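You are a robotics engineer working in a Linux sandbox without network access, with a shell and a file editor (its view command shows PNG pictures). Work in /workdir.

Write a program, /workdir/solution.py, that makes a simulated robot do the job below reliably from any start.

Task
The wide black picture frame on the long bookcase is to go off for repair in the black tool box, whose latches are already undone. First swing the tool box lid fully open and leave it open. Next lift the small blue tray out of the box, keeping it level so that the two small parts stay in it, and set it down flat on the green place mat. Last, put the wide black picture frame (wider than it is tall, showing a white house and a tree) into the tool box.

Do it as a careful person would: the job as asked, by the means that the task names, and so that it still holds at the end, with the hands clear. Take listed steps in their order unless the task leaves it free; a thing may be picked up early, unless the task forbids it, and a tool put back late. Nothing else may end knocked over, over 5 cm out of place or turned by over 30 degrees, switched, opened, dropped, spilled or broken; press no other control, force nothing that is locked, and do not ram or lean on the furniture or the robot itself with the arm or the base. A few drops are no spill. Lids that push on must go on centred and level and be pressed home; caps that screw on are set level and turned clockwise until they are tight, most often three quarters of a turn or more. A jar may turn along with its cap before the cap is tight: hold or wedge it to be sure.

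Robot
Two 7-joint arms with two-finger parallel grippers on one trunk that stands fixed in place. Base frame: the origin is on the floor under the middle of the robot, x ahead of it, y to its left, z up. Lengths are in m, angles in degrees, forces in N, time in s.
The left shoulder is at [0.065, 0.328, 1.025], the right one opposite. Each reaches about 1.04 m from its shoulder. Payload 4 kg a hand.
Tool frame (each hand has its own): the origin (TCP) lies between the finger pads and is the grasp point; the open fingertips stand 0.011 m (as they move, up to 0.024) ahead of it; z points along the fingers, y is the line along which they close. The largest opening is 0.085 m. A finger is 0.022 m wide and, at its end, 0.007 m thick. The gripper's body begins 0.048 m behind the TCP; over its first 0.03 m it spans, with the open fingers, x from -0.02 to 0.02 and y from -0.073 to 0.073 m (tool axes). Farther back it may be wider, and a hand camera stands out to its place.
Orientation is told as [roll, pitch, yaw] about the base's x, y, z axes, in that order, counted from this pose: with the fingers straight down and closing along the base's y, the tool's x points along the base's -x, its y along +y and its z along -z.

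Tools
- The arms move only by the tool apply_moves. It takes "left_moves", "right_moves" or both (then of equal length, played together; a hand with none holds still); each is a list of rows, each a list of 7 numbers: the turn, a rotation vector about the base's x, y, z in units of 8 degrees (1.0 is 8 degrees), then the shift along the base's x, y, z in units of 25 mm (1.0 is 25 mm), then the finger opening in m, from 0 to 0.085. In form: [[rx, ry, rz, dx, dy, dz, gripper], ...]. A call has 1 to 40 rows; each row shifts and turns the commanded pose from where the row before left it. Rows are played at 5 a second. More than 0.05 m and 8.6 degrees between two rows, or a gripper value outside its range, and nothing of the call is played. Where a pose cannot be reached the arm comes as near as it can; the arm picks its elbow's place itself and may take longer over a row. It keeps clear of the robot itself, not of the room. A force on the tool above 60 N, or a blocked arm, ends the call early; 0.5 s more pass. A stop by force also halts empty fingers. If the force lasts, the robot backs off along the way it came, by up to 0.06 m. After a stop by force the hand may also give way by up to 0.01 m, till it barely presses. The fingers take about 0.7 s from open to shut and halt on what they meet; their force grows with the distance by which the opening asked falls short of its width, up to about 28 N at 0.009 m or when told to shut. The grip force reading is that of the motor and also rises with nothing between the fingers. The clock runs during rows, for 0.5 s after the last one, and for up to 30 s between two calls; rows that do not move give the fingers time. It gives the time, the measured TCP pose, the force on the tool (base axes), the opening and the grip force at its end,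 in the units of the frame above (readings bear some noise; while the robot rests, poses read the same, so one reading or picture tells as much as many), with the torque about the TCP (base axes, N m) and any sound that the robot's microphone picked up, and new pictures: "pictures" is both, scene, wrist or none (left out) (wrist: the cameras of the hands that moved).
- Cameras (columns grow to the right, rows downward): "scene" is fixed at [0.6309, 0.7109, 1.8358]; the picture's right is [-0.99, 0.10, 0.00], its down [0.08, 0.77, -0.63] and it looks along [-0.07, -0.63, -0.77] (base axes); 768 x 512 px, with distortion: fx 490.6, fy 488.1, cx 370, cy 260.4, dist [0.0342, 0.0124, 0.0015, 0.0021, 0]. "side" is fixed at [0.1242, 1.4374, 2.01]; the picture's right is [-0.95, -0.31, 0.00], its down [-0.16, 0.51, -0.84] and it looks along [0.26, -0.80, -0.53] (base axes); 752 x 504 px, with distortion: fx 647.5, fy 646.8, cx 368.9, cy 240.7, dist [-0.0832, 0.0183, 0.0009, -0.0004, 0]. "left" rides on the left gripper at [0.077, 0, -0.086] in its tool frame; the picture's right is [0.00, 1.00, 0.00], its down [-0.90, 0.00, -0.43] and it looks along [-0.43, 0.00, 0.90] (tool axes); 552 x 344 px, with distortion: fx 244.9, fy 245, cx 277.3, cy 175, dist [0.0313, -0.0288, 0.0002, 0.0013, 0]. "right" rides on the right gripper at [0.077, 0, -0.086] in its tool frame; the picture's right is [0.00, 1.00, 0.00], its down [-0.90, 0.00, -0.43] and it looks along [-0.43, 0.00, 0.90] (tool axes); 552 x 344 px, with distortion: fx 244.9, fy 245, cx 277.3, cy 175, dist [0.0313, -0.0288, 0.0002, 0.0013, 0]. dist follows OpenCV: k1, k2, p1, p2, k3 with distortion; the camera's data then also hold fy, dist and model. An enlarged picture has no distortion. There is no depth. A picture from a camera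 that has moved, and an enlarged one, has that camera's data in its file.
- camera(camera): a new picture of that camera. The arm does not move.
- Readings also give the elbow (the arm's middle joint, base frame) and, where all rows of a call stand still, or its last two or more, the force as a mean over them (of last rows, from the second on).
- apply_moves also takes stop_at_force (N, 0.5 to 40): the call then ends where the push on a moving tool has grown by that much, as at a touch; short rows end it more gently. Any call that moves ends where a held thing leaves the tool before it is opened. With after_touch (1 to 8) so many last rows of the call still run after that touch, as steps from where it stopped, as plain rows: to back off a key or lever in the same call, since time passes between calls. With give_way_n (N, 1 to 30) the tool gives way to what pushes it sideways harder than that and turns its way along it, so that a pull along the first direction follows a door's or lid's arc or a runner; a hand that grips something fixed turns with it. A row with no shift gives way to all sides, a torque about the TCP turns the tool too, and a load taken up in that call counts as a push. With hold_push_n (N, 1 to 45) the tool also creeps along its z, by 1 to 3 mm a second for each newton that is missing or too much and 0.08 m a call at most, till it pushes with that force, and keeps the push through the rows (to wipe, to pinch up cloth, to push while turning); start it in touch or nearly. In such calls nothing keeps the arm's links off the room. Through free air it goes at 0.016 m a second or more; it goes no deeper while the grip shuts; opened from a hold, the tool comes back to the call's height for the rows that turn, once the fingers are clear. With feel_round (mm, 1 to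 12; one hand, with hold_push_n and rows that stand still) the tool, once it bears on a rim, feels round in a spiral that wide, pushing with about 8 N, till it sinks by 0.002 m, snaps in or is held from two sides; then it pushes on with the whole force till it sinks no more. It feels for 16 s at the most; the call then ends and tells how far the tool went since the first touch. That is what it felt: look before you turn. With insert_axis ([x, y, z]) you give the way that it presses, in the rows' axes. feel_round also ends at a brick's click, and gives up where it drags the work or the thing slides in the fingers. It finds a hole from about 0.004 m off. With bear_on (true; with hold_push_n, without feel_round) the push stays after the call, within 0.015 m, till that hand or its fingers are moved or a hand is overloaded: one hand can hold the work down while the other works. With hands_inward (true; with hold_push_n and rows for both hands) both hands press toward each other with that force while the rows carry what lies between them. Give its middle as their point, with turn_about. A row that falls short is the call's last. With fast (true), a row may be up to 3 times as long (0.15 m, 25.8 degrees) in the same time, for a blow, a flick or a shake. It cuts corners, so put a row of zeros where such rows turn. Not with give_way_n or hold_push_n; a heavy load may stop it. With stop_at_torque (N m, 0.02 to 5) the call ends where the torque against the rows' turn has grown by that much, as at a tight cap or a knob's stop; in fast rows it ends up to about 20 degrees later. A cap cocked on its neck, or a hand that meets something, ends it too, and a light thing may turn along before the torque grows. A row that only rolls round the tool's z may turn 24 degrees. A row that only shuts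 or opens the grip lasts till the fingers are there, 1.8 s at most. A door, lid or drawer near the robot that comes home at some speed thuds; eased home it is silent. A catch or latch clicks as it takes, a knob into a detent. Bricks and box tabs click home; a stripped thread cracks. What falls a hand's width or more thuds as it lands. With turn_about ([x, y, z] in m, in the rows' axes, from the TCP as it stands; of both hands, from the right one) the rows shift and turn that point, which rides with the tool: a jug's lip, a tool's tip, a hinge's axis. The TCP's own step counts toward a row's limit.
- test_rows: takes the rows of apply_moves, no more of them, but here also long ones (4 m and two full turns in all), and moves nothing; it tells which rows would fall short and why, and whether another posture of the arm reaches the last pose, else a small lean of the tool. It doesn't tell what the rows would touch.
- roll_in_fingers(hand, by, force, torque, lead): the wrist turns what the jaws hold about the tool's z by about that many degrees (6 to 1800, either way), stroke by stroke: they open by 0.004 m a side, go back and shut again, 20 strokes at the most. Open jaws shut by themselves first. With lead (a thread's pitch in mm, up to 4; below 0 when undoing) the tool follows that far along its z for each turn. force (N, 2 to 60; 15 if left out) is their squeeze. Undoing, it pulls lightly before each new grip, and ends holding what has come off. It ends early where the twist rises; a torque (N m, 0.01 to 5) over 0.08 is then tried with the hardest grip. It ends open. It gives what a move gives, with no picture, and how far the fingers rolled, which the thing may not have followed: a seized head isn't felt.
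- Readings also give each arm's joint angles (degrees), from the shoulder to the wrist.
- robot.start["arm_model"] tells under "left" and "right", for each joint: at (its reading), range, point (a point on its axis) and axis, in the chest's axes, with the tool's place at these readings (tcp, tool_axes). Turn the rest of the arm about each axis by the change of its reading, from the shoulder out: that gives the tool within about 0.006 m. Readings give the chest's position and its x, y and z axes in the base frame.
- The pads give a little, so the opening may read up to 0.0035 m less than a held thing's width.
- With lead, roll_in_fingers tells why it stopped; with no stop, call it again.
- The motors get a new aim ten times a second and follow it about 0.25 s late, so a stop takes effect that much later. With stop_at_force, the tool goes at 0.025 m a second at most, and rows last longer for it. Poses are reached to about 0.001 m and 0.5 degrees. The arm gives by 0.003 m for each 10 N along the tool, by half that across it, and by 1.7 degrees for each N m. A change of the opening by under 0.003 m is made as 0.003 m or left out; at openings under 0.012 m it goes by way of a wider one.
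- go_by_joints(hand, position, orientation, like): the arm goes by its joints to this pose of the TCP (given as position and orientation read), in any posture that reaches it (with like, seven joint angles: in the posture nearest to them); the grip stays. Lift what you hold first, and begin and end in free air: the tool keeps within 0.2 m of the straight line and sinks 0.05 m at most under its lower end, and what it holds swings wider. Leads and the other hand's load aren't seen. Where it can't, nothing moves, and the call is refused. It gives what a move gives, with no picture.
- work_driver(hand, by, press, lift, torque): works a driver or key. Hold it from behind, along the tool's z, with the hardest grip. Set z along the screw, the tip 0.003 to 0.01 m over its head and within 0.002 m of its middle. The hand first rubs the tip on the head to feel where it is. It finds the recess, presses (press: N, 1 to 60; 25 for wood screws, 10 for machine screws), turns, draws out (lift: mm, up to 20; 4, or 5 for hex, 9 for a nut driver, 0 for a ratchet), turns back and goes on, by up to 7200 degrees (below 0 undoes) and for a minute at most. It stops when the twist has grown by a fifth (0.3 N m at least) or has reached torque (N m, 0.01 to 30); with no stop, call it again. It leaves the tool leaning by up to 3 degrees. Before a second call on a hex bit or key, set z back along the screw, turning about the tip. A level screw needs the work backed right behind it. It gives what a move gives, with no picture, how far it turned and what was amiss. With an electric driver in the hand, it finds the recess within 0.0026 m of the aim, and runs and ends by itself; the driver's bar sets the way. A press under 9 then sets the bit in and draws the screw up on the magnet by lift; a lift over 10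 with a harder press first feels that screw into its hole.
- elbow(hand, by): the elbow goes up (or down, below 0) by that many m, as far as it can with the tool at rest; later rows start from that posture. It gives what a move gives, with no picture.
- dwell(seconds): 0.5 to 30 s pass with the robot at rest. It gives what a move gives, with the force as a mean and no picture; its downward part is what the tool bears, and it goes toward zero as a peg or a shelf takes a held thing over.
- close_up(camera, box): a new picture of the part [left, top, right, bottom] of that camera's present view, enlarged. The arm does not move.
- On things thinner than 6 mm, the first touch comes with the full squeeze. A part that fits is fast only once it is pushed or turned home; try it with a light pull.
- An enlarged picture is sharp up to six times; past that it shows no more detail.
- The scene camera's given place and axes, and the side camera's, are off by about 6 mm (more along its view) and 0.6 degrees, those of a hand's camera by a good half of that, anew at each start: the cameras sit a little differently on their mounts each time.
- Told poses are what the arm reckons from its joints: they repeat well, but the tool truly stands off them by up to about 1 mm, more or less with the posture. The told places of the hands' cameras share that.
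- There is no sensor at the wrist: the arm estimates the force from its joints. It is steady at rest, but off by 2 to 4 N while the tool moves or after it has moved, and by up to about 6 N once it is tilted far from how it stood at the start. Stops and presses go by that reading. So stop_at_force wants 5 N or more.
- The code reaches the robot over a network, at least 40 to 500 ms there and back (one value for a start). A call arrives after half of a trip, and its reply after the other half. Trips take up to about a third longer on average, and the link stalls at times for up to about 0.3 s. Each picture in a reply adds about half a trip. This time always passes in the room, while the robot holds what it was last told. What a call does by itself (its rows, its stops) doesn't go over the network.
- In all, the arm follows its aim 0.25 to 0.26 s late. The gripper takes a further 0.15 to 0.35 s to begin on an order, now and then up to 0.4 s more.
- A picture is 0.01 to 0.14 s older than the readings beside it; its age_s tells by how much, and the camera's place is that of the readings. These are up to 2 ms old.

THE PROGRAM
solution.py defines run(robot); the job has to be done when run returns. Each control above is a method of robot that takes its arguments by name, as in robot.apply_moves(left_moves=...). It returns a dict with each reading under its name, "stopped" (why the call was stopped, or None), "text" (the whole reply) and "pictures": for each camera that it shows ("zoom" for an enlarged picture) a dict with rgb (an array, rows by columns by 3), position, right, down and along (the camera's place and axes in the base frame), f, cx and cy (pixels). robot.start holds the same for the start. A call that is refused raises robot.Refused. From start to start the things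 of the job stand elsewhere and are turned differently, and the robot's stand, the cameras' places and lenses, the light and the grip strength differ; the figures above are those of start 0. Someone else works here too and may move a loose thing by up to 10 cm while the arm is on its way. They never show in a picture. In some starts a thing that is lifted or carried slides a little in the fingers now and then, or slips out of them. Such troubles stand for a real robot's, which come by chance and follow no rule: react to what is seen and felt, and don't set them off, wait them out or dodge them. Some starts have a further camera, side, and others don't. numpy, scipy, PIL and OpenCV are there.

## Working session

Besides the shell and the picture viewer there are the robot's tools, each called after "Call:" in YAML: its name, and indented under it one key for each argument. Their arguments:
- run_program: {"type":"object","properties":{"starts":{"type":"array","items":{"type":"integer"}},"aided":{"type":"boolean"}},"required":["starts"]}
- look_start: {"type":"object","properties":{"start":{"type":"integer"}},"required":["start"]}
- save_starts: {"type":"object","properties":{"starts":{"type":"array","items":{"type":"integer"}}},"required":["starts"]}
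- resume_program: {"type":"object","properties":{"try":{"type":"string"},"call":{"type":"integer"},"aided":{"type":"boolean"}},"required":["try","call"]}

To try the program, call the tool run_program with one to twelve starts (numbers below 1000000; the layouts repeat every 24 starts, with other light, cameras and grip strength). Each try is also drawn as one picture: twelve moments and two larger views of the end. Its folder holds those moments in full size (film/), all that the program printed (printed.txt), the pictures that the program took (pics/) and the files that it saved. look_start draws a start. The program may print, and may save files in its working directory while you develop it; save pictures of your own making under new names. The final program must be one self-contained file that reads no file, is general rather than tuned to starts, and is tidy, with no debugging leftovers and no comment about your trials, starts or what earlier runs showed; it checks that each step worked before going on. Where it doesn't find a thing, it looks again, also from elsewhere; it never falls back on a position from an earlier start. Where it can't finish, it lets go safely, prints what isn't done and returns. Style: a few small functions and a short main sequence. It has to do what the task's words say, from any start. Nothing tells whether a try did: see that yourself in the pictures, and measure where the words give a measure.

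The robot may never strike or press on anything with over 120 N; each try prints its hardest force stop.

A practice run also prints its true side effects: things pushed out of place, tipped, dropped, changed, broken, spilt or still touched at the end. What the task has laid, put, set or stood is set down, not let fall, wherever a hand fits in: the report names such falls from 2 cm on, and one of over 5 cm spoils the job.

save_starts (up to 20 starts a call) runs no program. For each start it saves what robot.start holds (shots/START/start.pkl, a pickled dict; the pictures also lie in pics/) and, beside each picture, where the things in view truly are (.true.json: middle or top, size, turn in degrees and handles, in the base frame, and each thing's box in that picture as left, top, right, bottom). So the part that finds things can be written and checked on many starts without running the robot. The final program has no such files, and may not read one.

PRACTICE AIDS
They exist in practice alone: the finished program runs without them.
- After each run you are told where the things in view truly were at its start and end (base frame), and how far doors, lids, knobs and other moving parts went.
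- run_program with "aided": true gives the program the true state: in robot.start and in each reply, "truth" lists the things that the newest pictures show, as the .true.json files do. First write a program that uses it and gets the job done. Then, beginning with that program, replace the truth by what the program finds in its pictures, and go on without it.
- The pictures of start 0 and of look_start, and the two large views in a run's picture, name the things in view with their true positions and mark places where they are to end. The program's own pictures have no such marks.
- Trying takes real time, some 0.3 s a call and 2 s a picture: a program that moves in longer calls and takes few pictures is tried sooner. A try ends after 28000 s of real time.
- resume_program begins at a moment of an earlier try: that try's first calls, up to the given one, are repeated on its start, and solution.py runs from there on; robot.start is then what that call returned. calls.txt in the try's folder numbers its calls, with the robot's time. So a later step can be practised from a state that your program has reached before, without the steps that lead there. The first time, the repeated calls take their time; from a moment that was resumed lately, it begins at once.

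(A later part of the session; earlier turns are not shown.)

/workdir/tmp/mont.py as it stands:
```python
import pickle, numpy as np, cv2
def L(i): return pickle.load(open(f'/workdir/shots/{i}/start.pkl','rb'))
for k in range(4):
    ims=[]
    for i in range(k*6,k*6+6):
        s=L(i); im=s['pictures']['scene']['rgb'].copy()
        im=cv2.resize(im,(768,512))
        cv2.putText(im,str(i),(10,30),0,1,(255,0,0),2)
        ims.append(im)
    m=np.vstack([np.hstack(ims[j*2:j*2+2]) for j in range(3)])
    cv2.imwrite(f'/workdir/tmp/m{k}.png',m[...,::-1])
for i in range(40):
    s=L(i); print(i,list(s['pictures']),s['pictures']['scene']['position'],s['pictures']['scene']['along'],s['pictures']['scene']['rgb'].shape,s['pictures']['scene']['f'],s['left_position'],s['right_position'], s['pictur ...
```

```bash
cd /workdir && ls -la . src dev tmp runs && cat src/a_geom.py
```

```text
.:
total 40
drwxr-xr-x  9 agent agent 4096 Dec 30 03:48 .
drwxr-xr-x 22 root  root  4096 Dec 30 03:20 ..
drwxr-xr-x  2 agent agent 4096 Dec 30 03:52 dev
drwxr-xr-x  2 agent agent 4096 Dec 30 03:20 pics
drwxr-xr-x  7 agent agent 4096 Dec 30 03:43 runs
drwxr-xr-x 42 agent agent 4096 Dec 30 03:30 shots
-rw-r--r--  1 agent agent 3255 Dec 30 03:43 solution.py
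drwxr-xr-x  2 agent agent 4096 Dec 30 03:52 src
drwxr-xr-x  3 agent agent 4096 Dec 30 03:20 start0
drwxr-xr-x  2 agent agent 4096 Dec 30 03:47 tmp

dev:
total 28
drwxr-xr-x 2 agent agent 4096 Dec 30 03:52 .
drwxr-xr-x 9 agent agent 4096 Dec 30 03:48 ..
-rw-r--r-- 1 agent agent 1715 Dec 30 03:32 base.py
-rw-r--r-- 1 agent agent 1118 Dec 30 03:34 cam.py
-rw-r--r-- 1 agent agent  744 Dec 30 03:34 mont.py
-rw-r--r-- 1 agent agent 1627 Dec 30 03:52 t_plan.py
-rw-r--r-- 1 agent agent 1357 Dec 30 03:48 t_see.py

runs:
total 28
drwxr-xr-x 7 agent agent 4096 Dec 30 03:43 .
drwxr-xr-x 9 agent agent 4096 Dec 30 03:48 ..
drwxr-xr-x 3 agent agent 4096 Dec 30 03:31 003_start20
drwxr-xr-x 4 agent agent 4096 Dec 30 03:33 004_start0
drwxr-xr-x 4 agent agent 4096 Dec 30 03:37 005_start0
drwxr-xr-x 4 agent agent 4096 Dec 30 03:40 006_start8
drwxr-xr-x 4 agent agent 4096 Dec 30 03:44 007_start24

src:
total 48
drwxr-xr-x 2 agent agent 4096 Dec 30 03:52 .
drwxr-xr-x 9 agent agent 4096 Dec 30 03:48 ..
-rw-r--r-- 1 agent agent 6791 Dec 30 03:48 a_geom.py
-rw-r--r-- 1 agent agent 8930 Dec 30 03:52 b_see.py
-rw-r--r-- 1 agent agent 5381 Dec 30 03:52 c_arm.py
-rw-r--r-- 1 agent agent 9012 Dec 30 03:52 d_plan.py

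tmp:
total 15920
drwxr-xr-x 2 agent agent    4096 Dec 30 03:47 .
drwxr-xr-x 9 agent agent    4096 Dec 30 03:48 ..
-rw-r--r-- 1 agent agent    1649 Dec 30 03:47 col.py
-rw-r--r-- 1 agent agent  968822 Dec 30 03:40 g1.png
-rw-r--r-- 1 agent agent 1817392 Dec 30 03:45 g2.png
-rw-r--r-- 1 agent agent 3411475 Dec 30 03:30 m0.png
-rw-r--r-- 1 agent agent 3265057 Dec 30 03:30 m1.png
-rw-r--r-- 1 agent agent 3252072 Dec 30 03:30 m2.png
-rw-r--r-- 1 agent agent 3557667 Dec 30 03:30 m3.png
-rw-r--r-- 1 agent agent     748 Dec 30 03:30 mont.py
-rw-r--r-- 1 agent agent     648 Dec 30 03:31 tr.py
"""Open the tool box, move the blue tray to the green mat, stand the black frame in the box.

Things are found by fitting simple block models to the pictures. Grasps are chosen among many
candidates by reach and clearance, and every step is checked before the next one begins.
Poses are 4 x 4 matrices in the base frame; lengths are in m, angles in degrees.
"""
import copy
import itertools

import cv2
import numpy as np
from scipy.spatial.transform import Rotation

SHELF = 0.93            # height of the bookcase top
HANDS = ("left", "right")


class Trouble(Exception):
    """A step could not be done this time."""


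# ---------------------------------------------------------------- geometry

def shift(x=0.0, y=0.0, z=0.0):
    pose = np.eye(4)
    pose[:3, 3] = x, y, z
    return pose


def turn(axes, degrees):
    pose = np.eye(4)
    pose[:3, :3] = Rotation.from_euler(axes, degrees, degrees=True).as_matrix()
    return pose


def placed(x, y, yaw, z=SHELF):
    return shift(x, y, z) @ turn("z", yaw)


def inverse(pose):
    return np.linalg.inv(pose)


def apply(pose, points):
    """Points (n x 3) carried by one pose or by a stack of poses."""
    return points @ np.swapaxes(pose[..., :3, :3], -1, -2) + pose[..., None, :3, 3]


def difference(start, end):
    """The rotation vector and the shift that lead from one pose to another."""
    rotation = Rotation.from_matrix(end[:3, :3] @ start[:3, :3].T)
    return rotation.as_rotvec(degrees=True), end[:3, 3] - start[:3, 3]


def near(one, other, distance, angle):
    rotation, offset = difference(one, other)
    return np.linalg.norm(offset) < distance and np.linalg.norm(rotation) < angle


def between(start, end, part):
    rotation, offset = difference(start, end)
    pose = shift(*(start[:3, 3] + part * offset))
    pose[:3, :3] = Rotation.from_rotvec(part * rotation, degrees=True).as_matrix() @ start[:3, :3]
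    return pose


def heading(vector):
    return np.degrees(np.arctan2(vector[1], vector[0]))


def block(x, y, z, pose=np.eye(4)):
    """A cuboid, given by its three ranges in a frame, as (middle pose, half sizes)."""
    ranges = np.array([x, y, z], float)
    return pose @ shift(*ranges.mean(1)), np.ptp(ranges, axis=1) / 2


def moved(pose, blocks):
    return [(pose @ middle, half) for middle, half in blocks]


def corners(blocks):
    signs = np.array(list(itertools.product((-1, 1), repeat=3)))
    return np.vstack([apply(middle, signs * half) for middle, half in blocks])


def surface(blocks, count):
    """About count points spread evenly over the blocks' faces, their normals, and the area of each."""
    area = sum(8 * half @ np.roll(half, 1) for _, half in blocks) / count
    points, normals = [], []
    for (middle, half), axis, side in itertools.product(blocks, range(3), (-1, 1)):
        n = int(round(4 * half[axis - 1] * half[axis - 2] / area))
        face = np.full((n, 3), float(side))
        face[:, axis - 1] = 2 * (np.arange(n) + 0.5) / max(n, 1) - 1
        face[:, axis - 2] = 2 * ((np.arange(n) * 0.618034 + 0.5) % 1) - 1
        points.append(apply(middle, face * half))
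        normals.append(np.tile(side * middle[:3, axis], (n, 1)))
    return np.vstack(points), np.vstack(normals), area


def clearance(poses, balls, blocks):
    """The least gap between balls (x, y, z, radius), carried by each of the poses, and the blocks."""
    gap = np.full(np.shape(poses)[:-2], np.inf)
    for middle, half in blocks:
        out = np.abs(apply(inverse(middle) @ poses, balls[:, :3])) - half
        distance = np.linalg.norm(np.maximum(out, 0), axis=-1) + np.minimum(out.max(-1), 0)
        gap = np.minimum(gap, (distance - balls[:, 3]).min(-1))
    return gap


# ---------------------------------------------------------------- the things
# Each thing's origin is the middle of its foot. The box's x points from its latches to its hinge.

RIM = 0.127             # height of the box's rim
FLOOR = 0.004           # height of the box's floor
OPEN = 100.0            # the lid's angle at its stop
HINGE = shift(0.106, 0, 0.123)
LID_REACH = 0.209       # from the hinge to the lid's front face
WALL = 0.21             # from the box's middle to the wall behind it
EDGE = -0.137           # from the box's middle to the bookcase's front edge

BODY = [block((-0.1, 0.1), (-0.197, 0.197), (0, RIM))]
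LID = [block((-LID_REACH, -0.003), (-0.199, 0.199), (0.004, 0.062))]
BOX_WALLS = [block((-0.104, -0.093), (-0.2, 0.2), (0, RIM)), block((0.093, 0.112), (-0.2, 0.2), (0, RIM)),
             block((-0.1, 0.1), (-0.2, -0.189), (0, RIM)), block((-0.1, 0.1), (0.189, 0.2), (0, RIM))]
LATCHES = [block((-0.162, -0.1), (y - 0.026, y + 0.026), (0.082, 0.102)) for y in (-0.112, 0.112)]
BOOKCASE = [block((EDGE, WALL), (-2, 2), (-1, 0))]
BACK_WALL = [block((WALL, 1), (-2, 2), (-1, 2))]

MAT_TOP = 0.003
MAT = [block((-0.117, 0.117), (-0.097, 0.097), (0, MAT_TOP))]

TRAY_END, TRAY_SIDE, TRAY_TOP = 0.065, 0.05, 0.02
TRAY = [block((-TRAY_SIDE, TRAY_SIDE), (-TRAY_END, TRAY_END), (0, TRAY_TOP))]

# The frame faces its -y. SLAB is the middle of its bottom edge, with z up along the leaning slab.
FRAME_HALF, FRAME_TALL, FRAME_THICK, BORDER = 0.086, 0.1445, 0.012, 0.014
SLAB = shift(0, -0.0256, 0.0012) @ turn("x", -12)
STRUT = shift(0, 0.0295, 0) @ turn("x", 18.5)
FRAME = [block((-FRAME_HALF, FRAME_HALF), (-FRAME_THICK / 2, FRAME_THICK / 2), (0, FRAME_TALL), SLAB),
         block((-0.026, 0.026), (-0.0015, 0.0015), (0, 0.094), STRUT)]


def lid_pose(box, angle):
    return box @ HINGE @ turn("y", angle)


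def box_shape(angle):
    return BODY + moved(lid_pose(np.eye(4), angle), LID)


def finger_reach(opening):
    """How far the fingertips stand ahead of the TCP; they swing on links 57 mm long."""
    return np.sqrt(0.0573 ** 2 - (opening / 2 - 0.0055) ** 2) - 0.033


def finger_balls(opening):
    tip = finger_reach(opening)
    return np.array([(x, side * (opening / 2 + 0.004), tip - back, 0.0045)
                     for side in (-1, 1) for x in (-0.0065, 0.0065) for back in (0.0045, 0.014, 0.024, 0.034)])


def hand_balls(opening):
    """The gripper behind its finger pads, with camera, plug and wrist, as balls in the tool frame."""
    balls = [(0, 0, -0.07, 0.022), (0.084, 0, -0.1, 0.02), (0.055, 0, -0.115, 0.014)]
    balls += [(0, 0, z, 0.04) for z in np.arange(-0.13, -0.29, -0.025)] + [(0, 0, -0.31, 0.055)]
    for side in (-1, 1):
        balls += [(0, side * (opening / 2 + 0.016), -0.032, 0.016), (0, side * 0.03, -0.066, 0.019),
                  (0, side * (0.044 + opening / 8), -0.06, 0.019), (0, side * 0.045, -0.088, 0.02),
                  (-0.04, side * 0.006, -0.098, 0.018), (-0.04, side * 0.006, -0.113, 0.018),
                  (0.06, side * 0.03, -0.155, 0.02), (0.06, side * 0.01, -0.155, 0.02)]
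    return np.array(balls)
```

```bash
cd /workdir && cat src/b_see.py
```

```text
# ---------------------------------------------------------------- seeing

DARK, LIGHT, PHOTO, GREEN, BLUE = range(5)


def colour_evidence(rgb):
    """For each colour class a picture of how much each pixel speaks for it, from -1 to 1."""
    red, green, blue = cv2.GaussianBlur(rgb.astype(np.float32), (0, 0), 0.7).transpose(2, 0, 1)
    bright, warm = red + green + blue, red - blue
    dark = np.minimum((0.52 - bright / np.percentile(bright, 88)) / 0.1,
                      (0.40 - warm / np.percentile(warm, 88)) / 0.1)
    greenness = np.log(green + 8) - 0.7 * np.log(red + 8) - 0.3 * np.log(blue + 8)
    greenness = np.minimum((greenness - np.median(greenness) - 0.11) / 0.06, (green - blue - 15) / 8)
    blueness = ((blue - red) / (blue + red + 30) - 0.08) / 0.08
    return np.clip([dark, -dark, np.minimum(-dark, 0), greenness, blueness], -1, 1).astype(np.float32)


class View:
    """One picture, freed of distortion, as colour evidence; there is none where the robot is in the way."""

    def __init__(self, picture, robot_balls):
        self.lens = np.array([[picture["f"], 0, picture["cx"]],
                              [0, picture.get("fy", picture["f"]), picture["cy"]], [0, 0, 1]], float)
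        self.pose = shift(*picture["position"])
        self.pose[:3, :3] = np.transpose([picture["right"], picture["down"], picture["along"]])
        distortion = np.array(picture.get("dist", np.zeros(5)), float)
        self.maps = np.array([cv2.undistort(layer, self.lens, distortion)
                              for layer in colour_evidence(picture["rgb"])])
        self.valid = np.zeros(self.maps.shape[1:], np.uint8)
        self.valid[2:-2, 2:-2] = 1
        for seen, radius in zip(apply(inverse(self.pose), robot_balls[:, :3]), robot_balls[:, 3]):
            if seen[2] > radius + 0.01:
                size = 1.15 * radius * picture["f"] / seen[2] + 3
                cv2.circle(self.valid, tuple(int(n) for n in self.pixels(seen)), int(size), 0, -1)

    def pixels(self, seen):
        """Columns and rows of points given in the camera's frame."""
        flat = seen[..., :2] / np.maximum(seen[..., 2:], 0.005)
        return flat * self.lens[[0, 1], [0, 1]] + self.lens[:2, 2]

    def outline(self, blocks):
        """The mask of the pixels that the blocks cover."""
        mask = np.zeros_like(self.valid)
        for one in blocks:
            pixels = self.pixels(apply(inverse(self.pose), corners([one])))
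            cv2.fillConvexPoly(mask, cv2.convexHull(np.clip(pixels, -3e4, 3e4).round().astype(np.int32)), 1)
        return mask

    def without(self, blocks, margin=3):
        """This view with no evidence where the blocks are."""
        view = copy.copy(self)
        view.valid = self.valid & (1 - cv2.dilate(self.outline(blocks), np.ones((2 * margin + 1,) * 2, np.uint8)))
        return view


class Model:
    """Coloured points on a thing's surface, to be held against views."""

    def __init__(self, blocks, colour, count):
        self.points, self.normals, self.area = surface(blocks, count)
        self.colours = colour(self.points, self.normals) if callable(colour) else np.full(len(self.points), colour)

    def measure(self, poses, views):
        """For each pose: the evidence summed over the area that it would cover, and that area."""
        support, extent = np.zeros((2, len(poses)))
        for view, first in itertools.product(views, range(0, len(poses), 2000)):
            part = slice(first, first + 2000)
            relative = (inverse(view.pose) @ poses[part]).astype(np.float32)
            seen = apply(relative, self.points.astype(np.float32))
            normals = self.normals.astype(np.float32) @ np.swapaxes(relative[:, :3, :3], 1, 2)
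            facing = np.maximum(-np.einsum("pnk,pnk->pn", seen, normals), 0)
            pixels = np.rint(view.pixels(seen)).astype(int)
            column = np.clip(pixels[..., 0], 0, view.valid.shape[1] - 1)
            row = np.clip(pixels[..., 1], 0, view.valid.shape[0] - 1)
            weight = self.area * facing / np.einsum("pnk,pnk->pn", seen, seen) ** 1.5 * view.valid[row, column]
            support[part] += (weight * view.maps[self.colours, row, column]).sum(1)
            extent[part] += (weight * (self.colours != PHOTO)).sum(1)
        return support, extent

    def match(self, poses, views):
        """How well the views agree with each pose, from -1 to 1."""
        support, extent = self.measure(np.reshape(poses, (-1, 4, 4)), views)
        return support / (extent + 1e-4)

    def refine(self, pose, views, step=0.008):
        """The best pose near by, found by sliding and turning the thing on its support."""
        while step > 0.0004:
            origin = shift(*pose[:3, 3])
            trials = np.array([origin @ placed(step * x, step * y, 500 * step * yaw, 0) @ inverse(origin) @ pose
                               for x, y, yaw in itertools.product((0, -1, 1), repeat=3)])
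            best = self.measure(trials, views)[0].argmax()
            pose, step = trials[best], step if best else step / 2
        return pose


def grid(xs, ys, yaws, base=np.eye(4)):
    """Poses at all the given places and turns in the base pose's frame."""
    spots = np.array([shift(x, y) for x in xs for y in ys])
    turns = np.array([turn("z", yaw) for yaw in yaws])
    return (base @ spots[:, None] @ turns[None]).reshape(-1, 4, 4)


def best_fit(rough, fine, poses, views, tries=1):
    """The best of the poses, refined, and how well it matches."""
    support = rough.measure(poses, views)[0]
    found = []
    for _ in range(tries):
        pose = poses[support.argmax()]
        found.append(fine.refine(pose, views))
        alike = (np.linalg.norm(poses[:, :3, 3] - pose[:3, 3], axis=1) < 0.04)
        support[alike & (np.einsum("pij,ij->p", poses[:, :3, :3], pose[:3, :3]) > 2.7)] = -np.inf
    pose = found[fine.measure(np.array(found), views)[0].argmax()]
    return pose, fine.match(pose, views)[0]


def frame_colours(points, normals):
    on_slab = apply(inverse(SLAB), points)
    photo = ((normals @ SLAB[:3, 1] < -0.99) & (np.abs(on_slab[:, 0]) < FRAME_HALF - BORDER)
             & (np.abs(on_slab[:, 2] - FRAME_TALL / 2) < FRAME_TALL / 2 - BORDER))
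    return np.where(photo, PHOTO, DARK)


def locate_box(views):
    """The shut box, anywhere about the robot: a dark block with light wood beside it and a wall behind."""
    places = np.arange(-1.1, 1.1, 0.03)
    poses = grid(places, places, np.arange(0, 360, 10), shift(z=SHELF))
    distance = np.linalg.norm(poses[:, :2, 3], axis=1)
    ahead = np.einsum("pk,pk->p", poses[:, :2, 0], poses[:, :2, 3])
    poses = poses[(distance < 1.05) & (ahead > 0.45) & (poses[:, 0, 3] > -0.1)]
    around = [[block((EDGE, WALL), (0.22, 0.6), (-0.001, 0))], [block((EDGE, WALL), (-0.6, -0.22), (-0.001, 0))],
              [block((WALL, WALL + 0.001), (-0.4, 0.4), (0.1, 0.3))]]
    score = 2 * Model(box_shape(0), DARK, 100).match(poses, views)
    likely = np.argsort(-score)[:len(poses) // 3]
    score = score[likely] + sum(Model(part, LIGHT, 50).match(poses[likely], views) for part in around)
    model = Model(box_shape(0), DARK, 3000)
    pose = model.refine(poses[likely[score.argmax()]], views)
    return pose, model.match(pose, views)[0]


def locate_mat(views, box):
    poses = grid(np.arange(-0.06, 0.14, 0.02), np.arange(-0.8, 0.8, 0.02), range(0, 180, 15), box)
    views = [view.without(moved(box, BODY)) for view in views]
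    return best_fit(Model(MAT, GREEN, 200), Model(MAT, GREEN, 3000), poses, views)


def locate_frame(views, box, lid):
    """The frame on the bookcase; the box and the dark floor below the edge tell nothing about it."""
    known = moved(box, box_shape(lid) + [block((EDGE - 0.1, EDGE - 0.004), (y, y + 0.1), (-0.001, 0))
                                         for y in np.arange(-1, 1, 0.1)])
    views = [view.without(known) for view in views]
    sides = np.arange(0.22, 0.75, 0.015)
    poses = grid(np.arange(EDGE, WALL, 0.015), np.r_[-sides, sides], range(0, 360, 12), box)
    return best_fit(Model(FRAME, frame_colours, 250), Model(FRAME, frame_colours, 4000), poses, views, tries=4)


def locate_tray(views, box):
    """The tray on the floor of the box or on the bookcase."""
    inside = grid(np.arange(-0.05, 0.051, 0.0125), np.arange(-0.14, 0.141, 0.0125), range(0, 180, 10),
                  box @ shift(z=FLOOR))
    sides = np.arange(0.25, 0.7, 0.015)
    outside = grid(np.arange(EDGE, WALL, 0.015), np.r_[-sides, sides], range(0, 180, 15), box @ shift(z=MAT_TOP))
    return best_fit(Model(TRAY, BLUE, 200), Model(TRAY, BLUE, 4000), np.vstack([inside, outside]), views)


def lid_angle(views, box):
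    angles = np.arange(0, 112, 2.0)
    poses = np.array([lid_pose(box, angle) for angle in angles])
    views = [view.without(moved(box, BODY), margin=0) for view in views]
    return angles[Model(LID, DARK, 3000).measure(poses, views)[0].argmax()]
```

```bash
cd /workdir && cat src/c_arm.py && cat src/d_plan.py
```

```text
# ---------------------------------------------------------------- the arms

UPPER_ARM, FOREARM, WRIST = 0.421, 0.314, 0.31
FAST, GENTLE, CREEP = 0.04, 0.012, 0.003        # the length of a row


def pointing(azimuth, pitch, roll=0.0):
    """Fingers down with the camera ahead, then pitched forward, faced round and rolled."""
    return turn("z", azimuth) @ turn("y", -pitch) @ turn("x", 180) @ turn("z", roll)


def fill_in(way, step=0.02, angle=8.0):
    """The poses along a way, no farther apart than a step and an angle."""
    poses = [way[0]]
    for start, end in zip(way, way[1:]):
        rotation, offset = difference(start, end)
        count = int(np.ceil(max(np.linalg.norm(offset) / step, np.linalg.norm(rotation) / angle, 1e-6)))
        poses += [between(start, end, (n + 1) / count) for n in range(count)]
    return np.array(poses)


class Arm:
    def __init__(self, robot, name):
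        self.robot, self.name = robot, name
        self.reading = robot.start
        self.opening = 0.085
        self.shoulder = np.add(robot.start["chest position"], robot.start["arm_model"][name]["point"][1])

    def read(self, what):
        return np.array(self.reading[f"{self.name}_{what}"], float)

    @property
    def pose(self):
        return shift(*self.read("position")) @ turn("xyz", self.read("orientation")) @ turn("y", 180)

    def balls(self):
        """The whole arm as balls in the base frame."""
        hand = np.vstack([finger_balls(self.read("opening")), hand_balls(self.read("opening"))])
        hand[:, :3] = apply(self.pose, hand[:, :3])
        joints = [self.shoulder, self.read("elbow"), (self.pose @ shift(z=-WRIST))[:3, 3]]
        links = np.vstack([np.linspace(start, end, 12) for start, end in zip(joints, joints[1:])])
        return np.vstack([hand, np.c_[links, np.full(len(links), 0.06)]])

    def strain(self, poses):
        """How near the poses come to the limits of reach and wrist bend: 0 is easy, infinite is too far."""
        along = poses[..., :3, 2]
        span = poses[..., :3, 3] - WRIST * along - self.shoulder
        length = np.linalg.norm(span, axis=-1)
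        span = span / length[..., None]
        up = np.array([0, 0, 1.0]) - span[..., 2:] * span
        up /= np.linalg.norm(up, axis=-1, keepdims=True)
        cosine = np.clip((length ** 2 + FOREARM ** 2 - UPPER_ARM ** 2) / (2 * length * FOREARM), -1, 1)[..., None]
        forearm = cosine * span - np.sqrt(1 - cosine ** 2) * up
        bend = np.degrees(np.arccos(np.clip((forearm * along).sum(-1), -1, 1)))
        worst = np.max([(length - 0.64) / 0.088, (0.34 - length) / 0.08, (bend - 92) / 24], axis=0)
        return np.where(worst > 1, np.inf, np.maximum(worst, 0) ** 2)

    def rows(self, way, step, angle):
        poses = fill_in([self.pose, *way], step, angle)
        steps = [difference(start, end) for start, end in zip(poses, poses[1:])]
        return [[*(rotation / 8).tolist(), *(offset / 0.025).tolist(), self.opening] for rotation, offset in steps]

    def can_follow(self, way):
        reply = self.robot.test_rows(**{f"{self.name}_moves": self.rows(way, 1.0, 90)})
        return not any("fall short" in key for key in reply)

    def play(self, rows, **options):
        for first in range(0, len(rows), 40):
            self.reading = self.robot.apply_moves(**{f"{self.name}_moves": rows[first:first + 40]}, **options)
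            if self.reading["stopped"]:
                return False
        return True

    def move(self, way, step=FAST, **options):
        """Follow the way to its end; a stop or a shortfall is trouble."""
        self.play(self.rows(way, step, min(7.5, 350 * step)), **options)
        if not near(self.pose, way[-1], 0.008, 4):
            raise Trouble(f"the {self.name} hand did not get there ({self.reading['stopped'] or 'out of reach'})")

    def touch(self, goal, step=CREEP, force=5.0):
        """Go toward the goal till something is felt; tells whether something was."""
        return not self.play(self.rows([goal], step, 2), stop_at_force=force)

    def grip(self, opening):
        """Set the fingers and tell the opening that they come to."""
        self.opening = opening
        self.play([[0, 0, 0, 0, 0, 0, opening]] * 3)
        return float(self.read("opening"))

    def ready(self, target):
        """A pose in free air, close to the body, from which the hand's camera looks toward the target."""
        azimuth = heading(target[:2] - self.shoulder[:2])
        return placed(*self.shoulder[:2], azimuth, 1.26) @ shift(0.36) @ pointing(0, 52)

    def rest(self):
        """Go to the ready pose straight ahead, in the posture with the elbow up and the wrist untwisted."""
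        home = self.ready(self.shoulder + [1, 0, 0])
        orientation = Rotation.from_matrix((home @ turn("y", 180))[:3, :3]).as_euler("xyz", degrees=True)
        self.reading = self.robot.go_by_joints(hand=self.name, position=home[:3, 3].tolist(),
                                               orientation=orientation.tolist(), like=[0, -23, 0, 102, 0, 50, 0])

    def withdraw(self):
        """Draw the empty hand back along its fingers, up over the box's rim and toward the body."""
        back = self.pose @ shift(z=-0.055)
        above = shift(z=max(SHELF + RIM + 0.05 - back[2, 3], 0)) @ back
        self.move([back, above], GENTLE)
        self.move([self.ready(above[:3, 3])])


# ---------------------------------------------------------------- choosing ways

CAGE = 0.028            # the opening with which the fingers take the lid's lip between them
PINCH_AT = 60.0         # the lid's angle at which they shut on it, before it can fall open
LIP = shift(-0.214, 0, 0.009)
TRAY_OPENING, FRAME_OPENING = 0.032, 0.055
CARRY = RIM + 0.022     # the height at which a load passes over the rim


def whole_hand(opening):
    return np.vstack([finger_balls(opening), hand_balls(opening)])


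def as_balls(blocks, count=250):
    points = np.vstack([surface(blocks, count)[0], corners(blocks)])
    return np.c_[points, np.zeros(len(points))]


def carried(pose, balls):
    return np.c_[apply(pose, balls[:, :3]), balls[:, 3]]


def open_box(box):
    """What a hand or its load must keep off when the lid stands open."""
    return moved(box, BOX_WALLS + LATCHES + BACK_WALL) + moved(lid_pose(box, OPEN), LID)


def swing(start, ends):
    """The angle of the turn from one pose to each of the others."""
    cosine = ((start[..., :3, :3] * ends[..., :3, :3]).sum((-1, -2)) - 1) / 2
    return np.degrees(np.arccos(np.clip(cosine, -1, 1)))


def first_that_works(plans, what, limit=40):
    """The first of the plans, each (arm, way, ...), whose way the arm can follow."""
    for plan in itertools.islice(plans, limit):
        if plan[0].can_follow(plan[1]):
            return plan
    raise Trouble(f"no way was found to {what}")


def lip_pose(box, angle, stance):
    """Where the level hand is when the lid stands at that angle with its lip between the fingers."""
    lip = (lid_pose(box, angle) @ LIP)[:3, 3]
    beyond = np.interp(angle, [0, 10, 45], [0.0035, 0.004, 0.011])
    corner = finger_reach(CAGE) * stance[0, 2] + 0.011 * abs(stance[0, 0])
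    return placed(*lip[:2], heading(box[:2, 0]), lip[2]) @ shift(beyond - corner) @ stance


def lid_plans(arm, box, angle):
    """Ways to take the lip from the front and swing it, the easiest first, each with the hand's stance."""
    options = []
    for azimuth, roll in itertools.product((0, 10, -10, 20, -20, 30, -30), (90, -90)):
        stance = pointing(azimuth, 90, roll)
        arc = [lip_pose(box, one, stance) for one in np.linspace(angle, OPEN, 5)]
        way = [arc[0] @ shift(z=-0.04), *arc, arc[-1] @ shift(z=-0.055)]
        cost = arm.strain(np.array(way)).max() + (azimuth / 25) ** 2 + swing(arm.pose, way[0]) / 180
        obstacles = moved(box, BODY + LATCHES + BOOKCASE) + moved(lid_pose(box, angle), LID)
        if cost < np.inf and clearance(fill_in([arm.pose, way[0]]), whole_hand(CAGE), obstacles).min() > 0.01:
            options.append((cost, way, stance))
    return ((arm, way, stance) for _, way, stance in sorted(options, key=lambda option: option[0]))


def tray_grasps():
    """Pinches of the tray's wall, as tool poses in the tray's frame, each with its cost."""
    walls = [(yaw, TRAY_END - 0.002) for yaw in (0, 180)] + [(yaw, TRAY_SIDE - 0.002) for yaw in (90, 270)]
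    for (yaw, wall), along, facing, pitch in itertools.product(walls, (0, 0.008, -0.008, 0.016, -0.016),
                                                               (0, 180), range(-10, 30, 5)):
        height = FLOOR + 0.002 + 0.024 * np.cos(np.radians(pitch)) + 0.011 * abs(np.sin(np.radians(pitch)))
        yield turn("z", yaw) @ shift(along, wall, height) @ pointing(facing, pitch), abs(along) / 0.03 + abs(pitch) / 60


def tray_places(box, mat):
    """Tray poses well inside the mat, and what stands in the way there: the box, and whatever is past the mat."""
    spots = grid((-0.02, 0, 0.02), (-0.015, 0, 0.015), range(0, 360, 15), mat @ shift(z=MAT_TOP))
    spots = spots[(np.abs(apply(inverse(mat) @ spots, corners(TRAY))[..., :2]) < MAT[0][1][:2] - 0.012).all((1, 2))]
    extent = apply(inverse(box) @ mat, corners(MAT))[:, 1]
    beyond = (extent.max() + 0.01, 2) if extent.mean() > 0 else (-2, extent.min() - 0.01)
    return spots, open_box(box) + [block((EDGE, WALL), beyond, (0, 0.14), box)]


def over(pose, height):
    """The pose of a thing moved straight up till its foot is at that height above the bookcase."""
    return shift(z=SHELF + height - pose[2, 3]) @ pose


def toward(arm, pose, distance):
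    """The pose moved level toward the arm's shoulder."""
    direction = arm.shoulder[:2] - pose[:2, 3]
    return shift(*(distance * direction / np.linalg.norm(direction))) @ pose


def tray_plans(arm, box, tray, mat):
    """Ways (above, grasp, lifted, over the mat, on the mat) that keep the tray level, the best first."""
    spots, obstacles = tray_places(box, mat)
    hand = whole_hand(TRAY_OPENING)
    lifted = toward(arm, over(tray, CARRY), 0.02)
    options = []
    for grasp, cost in tray_grasps():
        gap = clearance(tray @ grasp, hand, obstacles)
        cost += arm.strain(np.array([tray @ grasp, lifted @ grasp])).max() + swing(arm.pose, tray @ grasp) / 120
        if gap < 0.004 or cost == np.inf:
            continue
        gaps = clearance(spots @ grasp, hand, obstacles)
        costs = (cost + 0.008 / gap + np.where(gaps > 0.004, 0.008 / np.maximum(gaps, 0.004), np.inf)
                 + arm.strain(shift(z=CARRY) @ spots @ grasp) + swing(tray, spots) / 180
                 + np.linalg.norm(spots[:, :2, 3] - mat[:2, 3], axis=1) / 0.06)
        options += [(costs[n], grasp, spots[n]) for n in np.argsort(costs)[:4] if costs[n] < np.inf]
    for _, grasp, spot in sorted(options, key=lambda option: option[0]):
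        above = toward(arm, over(tray, max(RIM - 0.02, 0.06)), 0.01) @ grasp
        way = [above, tray @ grasp, lifted @ grasp, over(spot, CARRY) @ grasp, spot @ grasp]
        load = np.vstack([hand, carried(inverse(grasp), as_balls(TRAY, 100))])
        if (clearance(fill_in([arm.pose, *way[:2]]), hand, obstacles).min() > 0.004
                and clearance(fill_in(way[1:]), load, obstacles).min() > 0.002):
            yield arm, way, grasp


def frame_grasps():
    """Pinches of the frame's top edge, as tool poses in the frame's own frame, each with its cost."""
    for along, slant, facing in itertools.product((0, 0.025, -0.025, 0.05, -0.05), range(-60, 61, 15), (0, 180)):
        depth = 0.008 * np.cos(np.radians(slant)) ** 2
        grasp = SLAB @ shift(along, 0, FRAME_TALL - depth) @ turn("y", slant) @ pointing(facing, 0)
        if clearance(grasp, hand_balls(0.0), FRAME) > 0.004:
            yield grasp, (along / 0.045) ** 2 + (slant / 60) ** 2


def tipped(angle):
    """The frame tipped forward over its bottom edge, or (below 0) back over the foot of its strut."""
    edge = shift(0, -0.026 if angle > 0 else 0.03, 0)
    return edge @ turn("x", angle) @ inverse(edge)


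def frame_places(box):
    """Poses in which the frame stands on the floor of the box, and how far each is from its walls."""
    spots = grid((-0.025, 0, 0.025), np.arange(-0.12, 0.121, 0.03), range(0, 360, 10), box @ shift(z=FLOOR))
    gaps = clearance(spots, as_balls(FRAME, 400), moved(box, BOX_WALLS))
    return spots[gaps > 0.016], gaps[gaps > 0.016]


def frame_plans(arm, box, frame):
    """Ways (hover, astride, shut, raised, lifted, over the box, in the box) for the frame, the best first.

    Where the hand cannot line up with the frame, it comes astride the top edge at a slant and tips the
    frame toward itself before it shuts.
    """
    obstacles = open_box(box)
    hand = whole_hand(FRAME_OPENING)
    spots, room = frame_places(box)
    options = []
    for grasp, base_cost in frame_grasps():
        gaps = clearance(spots @ grasp, hand, obstacles)
        place_costs = (np.where(gaps > 0.008, 0.008 / np.maximum(gaps, 0.008), np.inf) + 0.015 / room
                       + arm.strain(shift(z=CARRY) @ spots @ grasp))
        for tip in (0, 8, -8, 16, -16, 24, -24, 32, -32):
            shut = frame @ tipped(tip) @ grasp
            astride = shift(*((frame @ grasp)[:3, 3] - shut[:3, 3])) @ shut
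            picks = np.array([astride @ shift(z=-0.06), astride, shut, shift(z=0.02) @ shut])
            cost = base_cost + (tip / 14) ** 2 + arm.strain(picks).max() + swing(arm.pose, shut) / 120
            if cost < np.inf and clearance(picks, hand, obstacles).min() > 0.008:
                costs = cost + place_costs + swing(shut, spots @ grasp) / 150
                options += [(costs[n], grasp, picks, spots[n]) for n in np.argsort(costs)[:3] if costs[n] < np.inf]
    for _, grasp, picks, spot in sorted(options, key=lambda option: option[0]):
        load = np.vstack([hand, carried(inverse(grasp), as_balls(FRAME))])
        if clearance(fill_in([arm.pose, picks[0]]), hand, obstacles + moved(frame, FRAME)).min() < 0.008:
            continue
        for pull in (0.03, 0.09, 0.15, 0.21):
            way = [*picks, toward(arm, shift(z=CARRY) @ picks[2], pull), over(spot, CARRY) @ grasp, spot @ grasp]
            poses = fill_in(way[3:])
            if arm.strain(poses).max() < np.inf and clearance(poses, load, obstacles).min() > 0.004:
                yield arm, way, grasp
                break
```

```bash
cd /workdir && cat dev/t_see.py dev/t_plan.py dev/base.py dev/mont.py tmp/tr.py
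```

```text
import sys,pickle,time; sys.path.insert(0,'/workdir/tmp')
exec(open('/workdir/src/a_geom.py').read()+open('/workdir/src/b_see.py').read())
from tr import truth
np.set_printoptions(suppress=True,precision=1,linewidth=200)
def true_poses(things):
    o={}
    for t in things:
        if t['name']=='tool box lid':
            a=heading(t['axis'])-90; o['box']=placed(t['pivot'][0],t['pivot'][1],a)@shift(-0.106); o['lid']=t['now']
        if t['name']=='cork place mat': o['mat']=placed(*t['centre'][:2],t['yaw']+90)
        if t['name']=='label dish': o['tray']=placed(*t['centre'][:2],t['yaw']+90,t['foot_top_z'][0])
        if t['name']=='picture frame' and abs(t['size'][0]-0.172)<.002: o['frame']=placed(*t['centre'][:2],t['yaw'],t['foot_top_z'][0])
    return o
def err(a,b,sym=360):
    d=heading(a[:2,0])-heading(b[:2,0]); return np.r_[(a[:2,3]-b[:2,3])*1000,(d+sym/2)%sym-sym/2]
if __name__=='__main__':
  for i in map(int,sys.argv[1:]):
    s=pickle.load(open(f'/workdir/shots/{i}/start.pkl','rb')); T=true_poses(truth(i))
    v=[View(s['pictures'][c]) for c in ['scene']]
    t=time.time(); box,m=locate_box(v); t1=time.time(); mat,mm=locate_mat(v,box); fr,fm=locate_frame(v,box,0)
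    print(i,'box',err(box,T['box']),round(m,2),'mat',err(mat,T['mat'],180),round(mm,2),'frame',err(fr,T['frame']),round(fm,2),round(t1-t,1),round(time.time()-t1,1))
import sys,pickle,time; sys.path.insert(0,'/workdir/tmp'); sys.path.insert(0,'/workdir/dev')
from t_see import *
exec(open('/workdir/src/c_arm.py').read()+open('/workdir/src/d_plan.py').read())
class Fake:
    def __init__(s,st): s.start=dict(st)
def setpose(a,P):
    a.reading=dict(a.reading); a.reading[a.name+'_position']=P[:3,3]; a.reading[a.name+'_orientation']=Rotation.from_matrix((P@turn('y',180))[:3,:3]).as_euler('xyz',degrees=True)
def desc(P):
    z=P[:3,2]; return 'p%s tilt%.0f az%.0f cam%.0f'%((P[:3,3]*100).round(),np.degrees(np.arccos(-z[2])),heading(z),heading(P[:3,0]))
if __name__=='__main__':
  for i in map(int,sys.argv[1:]):
    s=pickle.load(open(f'/workdir/shots/{i}/start.pkl','rb')); T=true_poses(truth(i)); box=T['box']
    arms=[Arm(Fake(s),h) for h in HANDS]
    nearest=lambda p:min(arms,key=lambda a:np.linalg.norm(a.shoulder-p))
    print('---',i); t=time.time()
    a=nearest(box[:3,3]); setpose(a,a.ready(box[:3,3])); p=next(lid_plans(a,box,0),None); print(' lid',a.name,p and desc(p[1][1]),end=' ')
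    tray=box@shift(z=FLOOR); a=nearest((box[:3,3]*2+T['mat'][:3,3])/3); setpose(a,a.ready(box[:3,3]))
    p=next(tray_plans(a,box,tray,T['mat']),None); print('| tray',a.name,p and desc(p[1][1]),'->',p and desc(p[1][-1]),'%.1fs'%(time.time()-t)); t=time.time()
    a=nearest(T['frame'][:3,3]); setpose(a,a.ready(T['frame'][:3,3]))
    p=next(frame_plans(a,box,T['frame']),None); print(' frame',a.name,p and desc(p[1][1]),p and 'drag %.0f'%(1000*np.linalg.norm(p[1][1][:3,3]-p[1][2][:3,3])),'->',p and desc(p[1][-1]),p and 'strain %.2f'%a.strain(np.array(p[1])).max(),'%.1fs'%(time.time()-t))
import numpy as np, pickle
from scipy.spatial.transform import Rotation as Rot
R0=np.diag([-1.,1.,-1.])
def rpy2R(o): return Rot.from_euler('xyz',o,degrees=True).as_matrix()@R0
def R2rpy(R): return Rot.from_matrix(R@R0).as_euler('xyz',degrees=True)
class Bot:
    def __init__(s,robot):
        s.r=robot; s.last=robot.start; s.grip={'left':0.085,'right':0.085}; s.n=0; s.log=[]
    def pose(s,h): return np.array(s.last[h+'_position']),rpy2R(s.last[h+'_orientation'])
    def rows(s,h,way,step=0.04,turn=7.5,grip=None):
        p,R=s.pose(h); out=[]
        g=s.grip[h] if grip is None else grip
        for q,Q in way:
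            q=np.array(q,float); w=Rot.from_matrix(Q@R.T).as_rotvec(degrees=True); d=q-p
            n=max(1,int(np.ceil(max(np.linalg.norm(d)/step,np.linalg.norm(w)/turn))))
            out+=[list(w/n/8)+list(d/n/0.025)+[g]]*n
            p,R=q,Q
        return [[float(x) for x in r] for r in out]
    def go(s,h,way,step=0.04,turn=7.5,grip=None,pictures='none',**k):
        rows=s.rows(h,way,step,turn,grip)
        if grip is not None: s.grip[h]=grip
        while rows:
            s.last=s.r.apply_moves(**{h+'_moves':rows[:40]},pictures=pictures if len(rows)<=40 else 'none',**k); rows=rows[40:]
            if s.last['stopped']: break
        s.show(h,way[-1][0]); s.log.append(s.last)
        return s.last
    def show(s,h,t=None):
        l=s.last
        print(h,'t',l['time'],'tgt',np.round(t,4) if t is not None else None,l[h+'_position'],l[h+'_orientation'],'F',l[h+'_contact_force'],'T',l[h+'_wrist_torque'],'op',l[h+'_opening'],'q',l[h+'_joint angles'],'stop',l['stopped'])
    def keep(s,r): s.log.append(r); return r
    def save(s): pickle.dump(s.log,open('log.pkl','wb'))
import sys,cv2,numpy as np
# usage: mont.py out cols width files...
out,cols,w=sys.argv[1],int(sys.argv[2]),int(sys.argv[3]); fs=sys.argv[4:]
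ims=[]
import os
G=float(os.environ.get('G',1))
for f in fs:
    im=cv2.imread(f); im=cv2.resize(im,(w,int(im.shape[0]*w/im.shape[1])),interpolation=cv2.INTER_AREA if w<im.shape[1] else cv2.INTER_CUBIC)
    if G!=1: im=(255*(im/255.)**G).astype(np.uint8)
    cv2.putText(im,'/'.join(f.split('/')[-3::2]),(5,15),0,0.45,(0,255,255),1); ims.append(im)
H=max(i.shape[0] for i in ims)
ims=[cv2.copyMakeBorder(i,0,H-i.shape[0],0,0,cv2.BORDER_CONSTANT) for i in ims]
while len(ims)%cols: ims.append(np.zeros_like(ims[0]))
cv2.imwrite(out,np.vstack([np.hstack(ims[i:i+cols]) for i in range(0,len(ims),cols)]))
import json,glob,sys
def truth(i):
    seen={}
    for f in sorted(glob.glob(f'/workdir/shots/{i}/pics/*.true.json')):
        for t in json.load(open(f))['things']:
            seen[(t['name'],tuple(t['centre']))]=t
    return list(seen.values())
if __name__=='__main__':
  for i in range(40):
    print('--',i, end=' ')
    for t in truth(i):
        if t['name']=='disc case' or 'latch' in t['name']: continue
        if 'lid' in t['name']: print('LID',t['centre'],t['axis'],t['pivot'],t['shut_open'][1],end=' | ')
        else: print(t['name'][:7],t['centre'],t.get('size') if 'mat' not in t['name'] else '',t.get('yaw'),end=' | ')
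    print()
```

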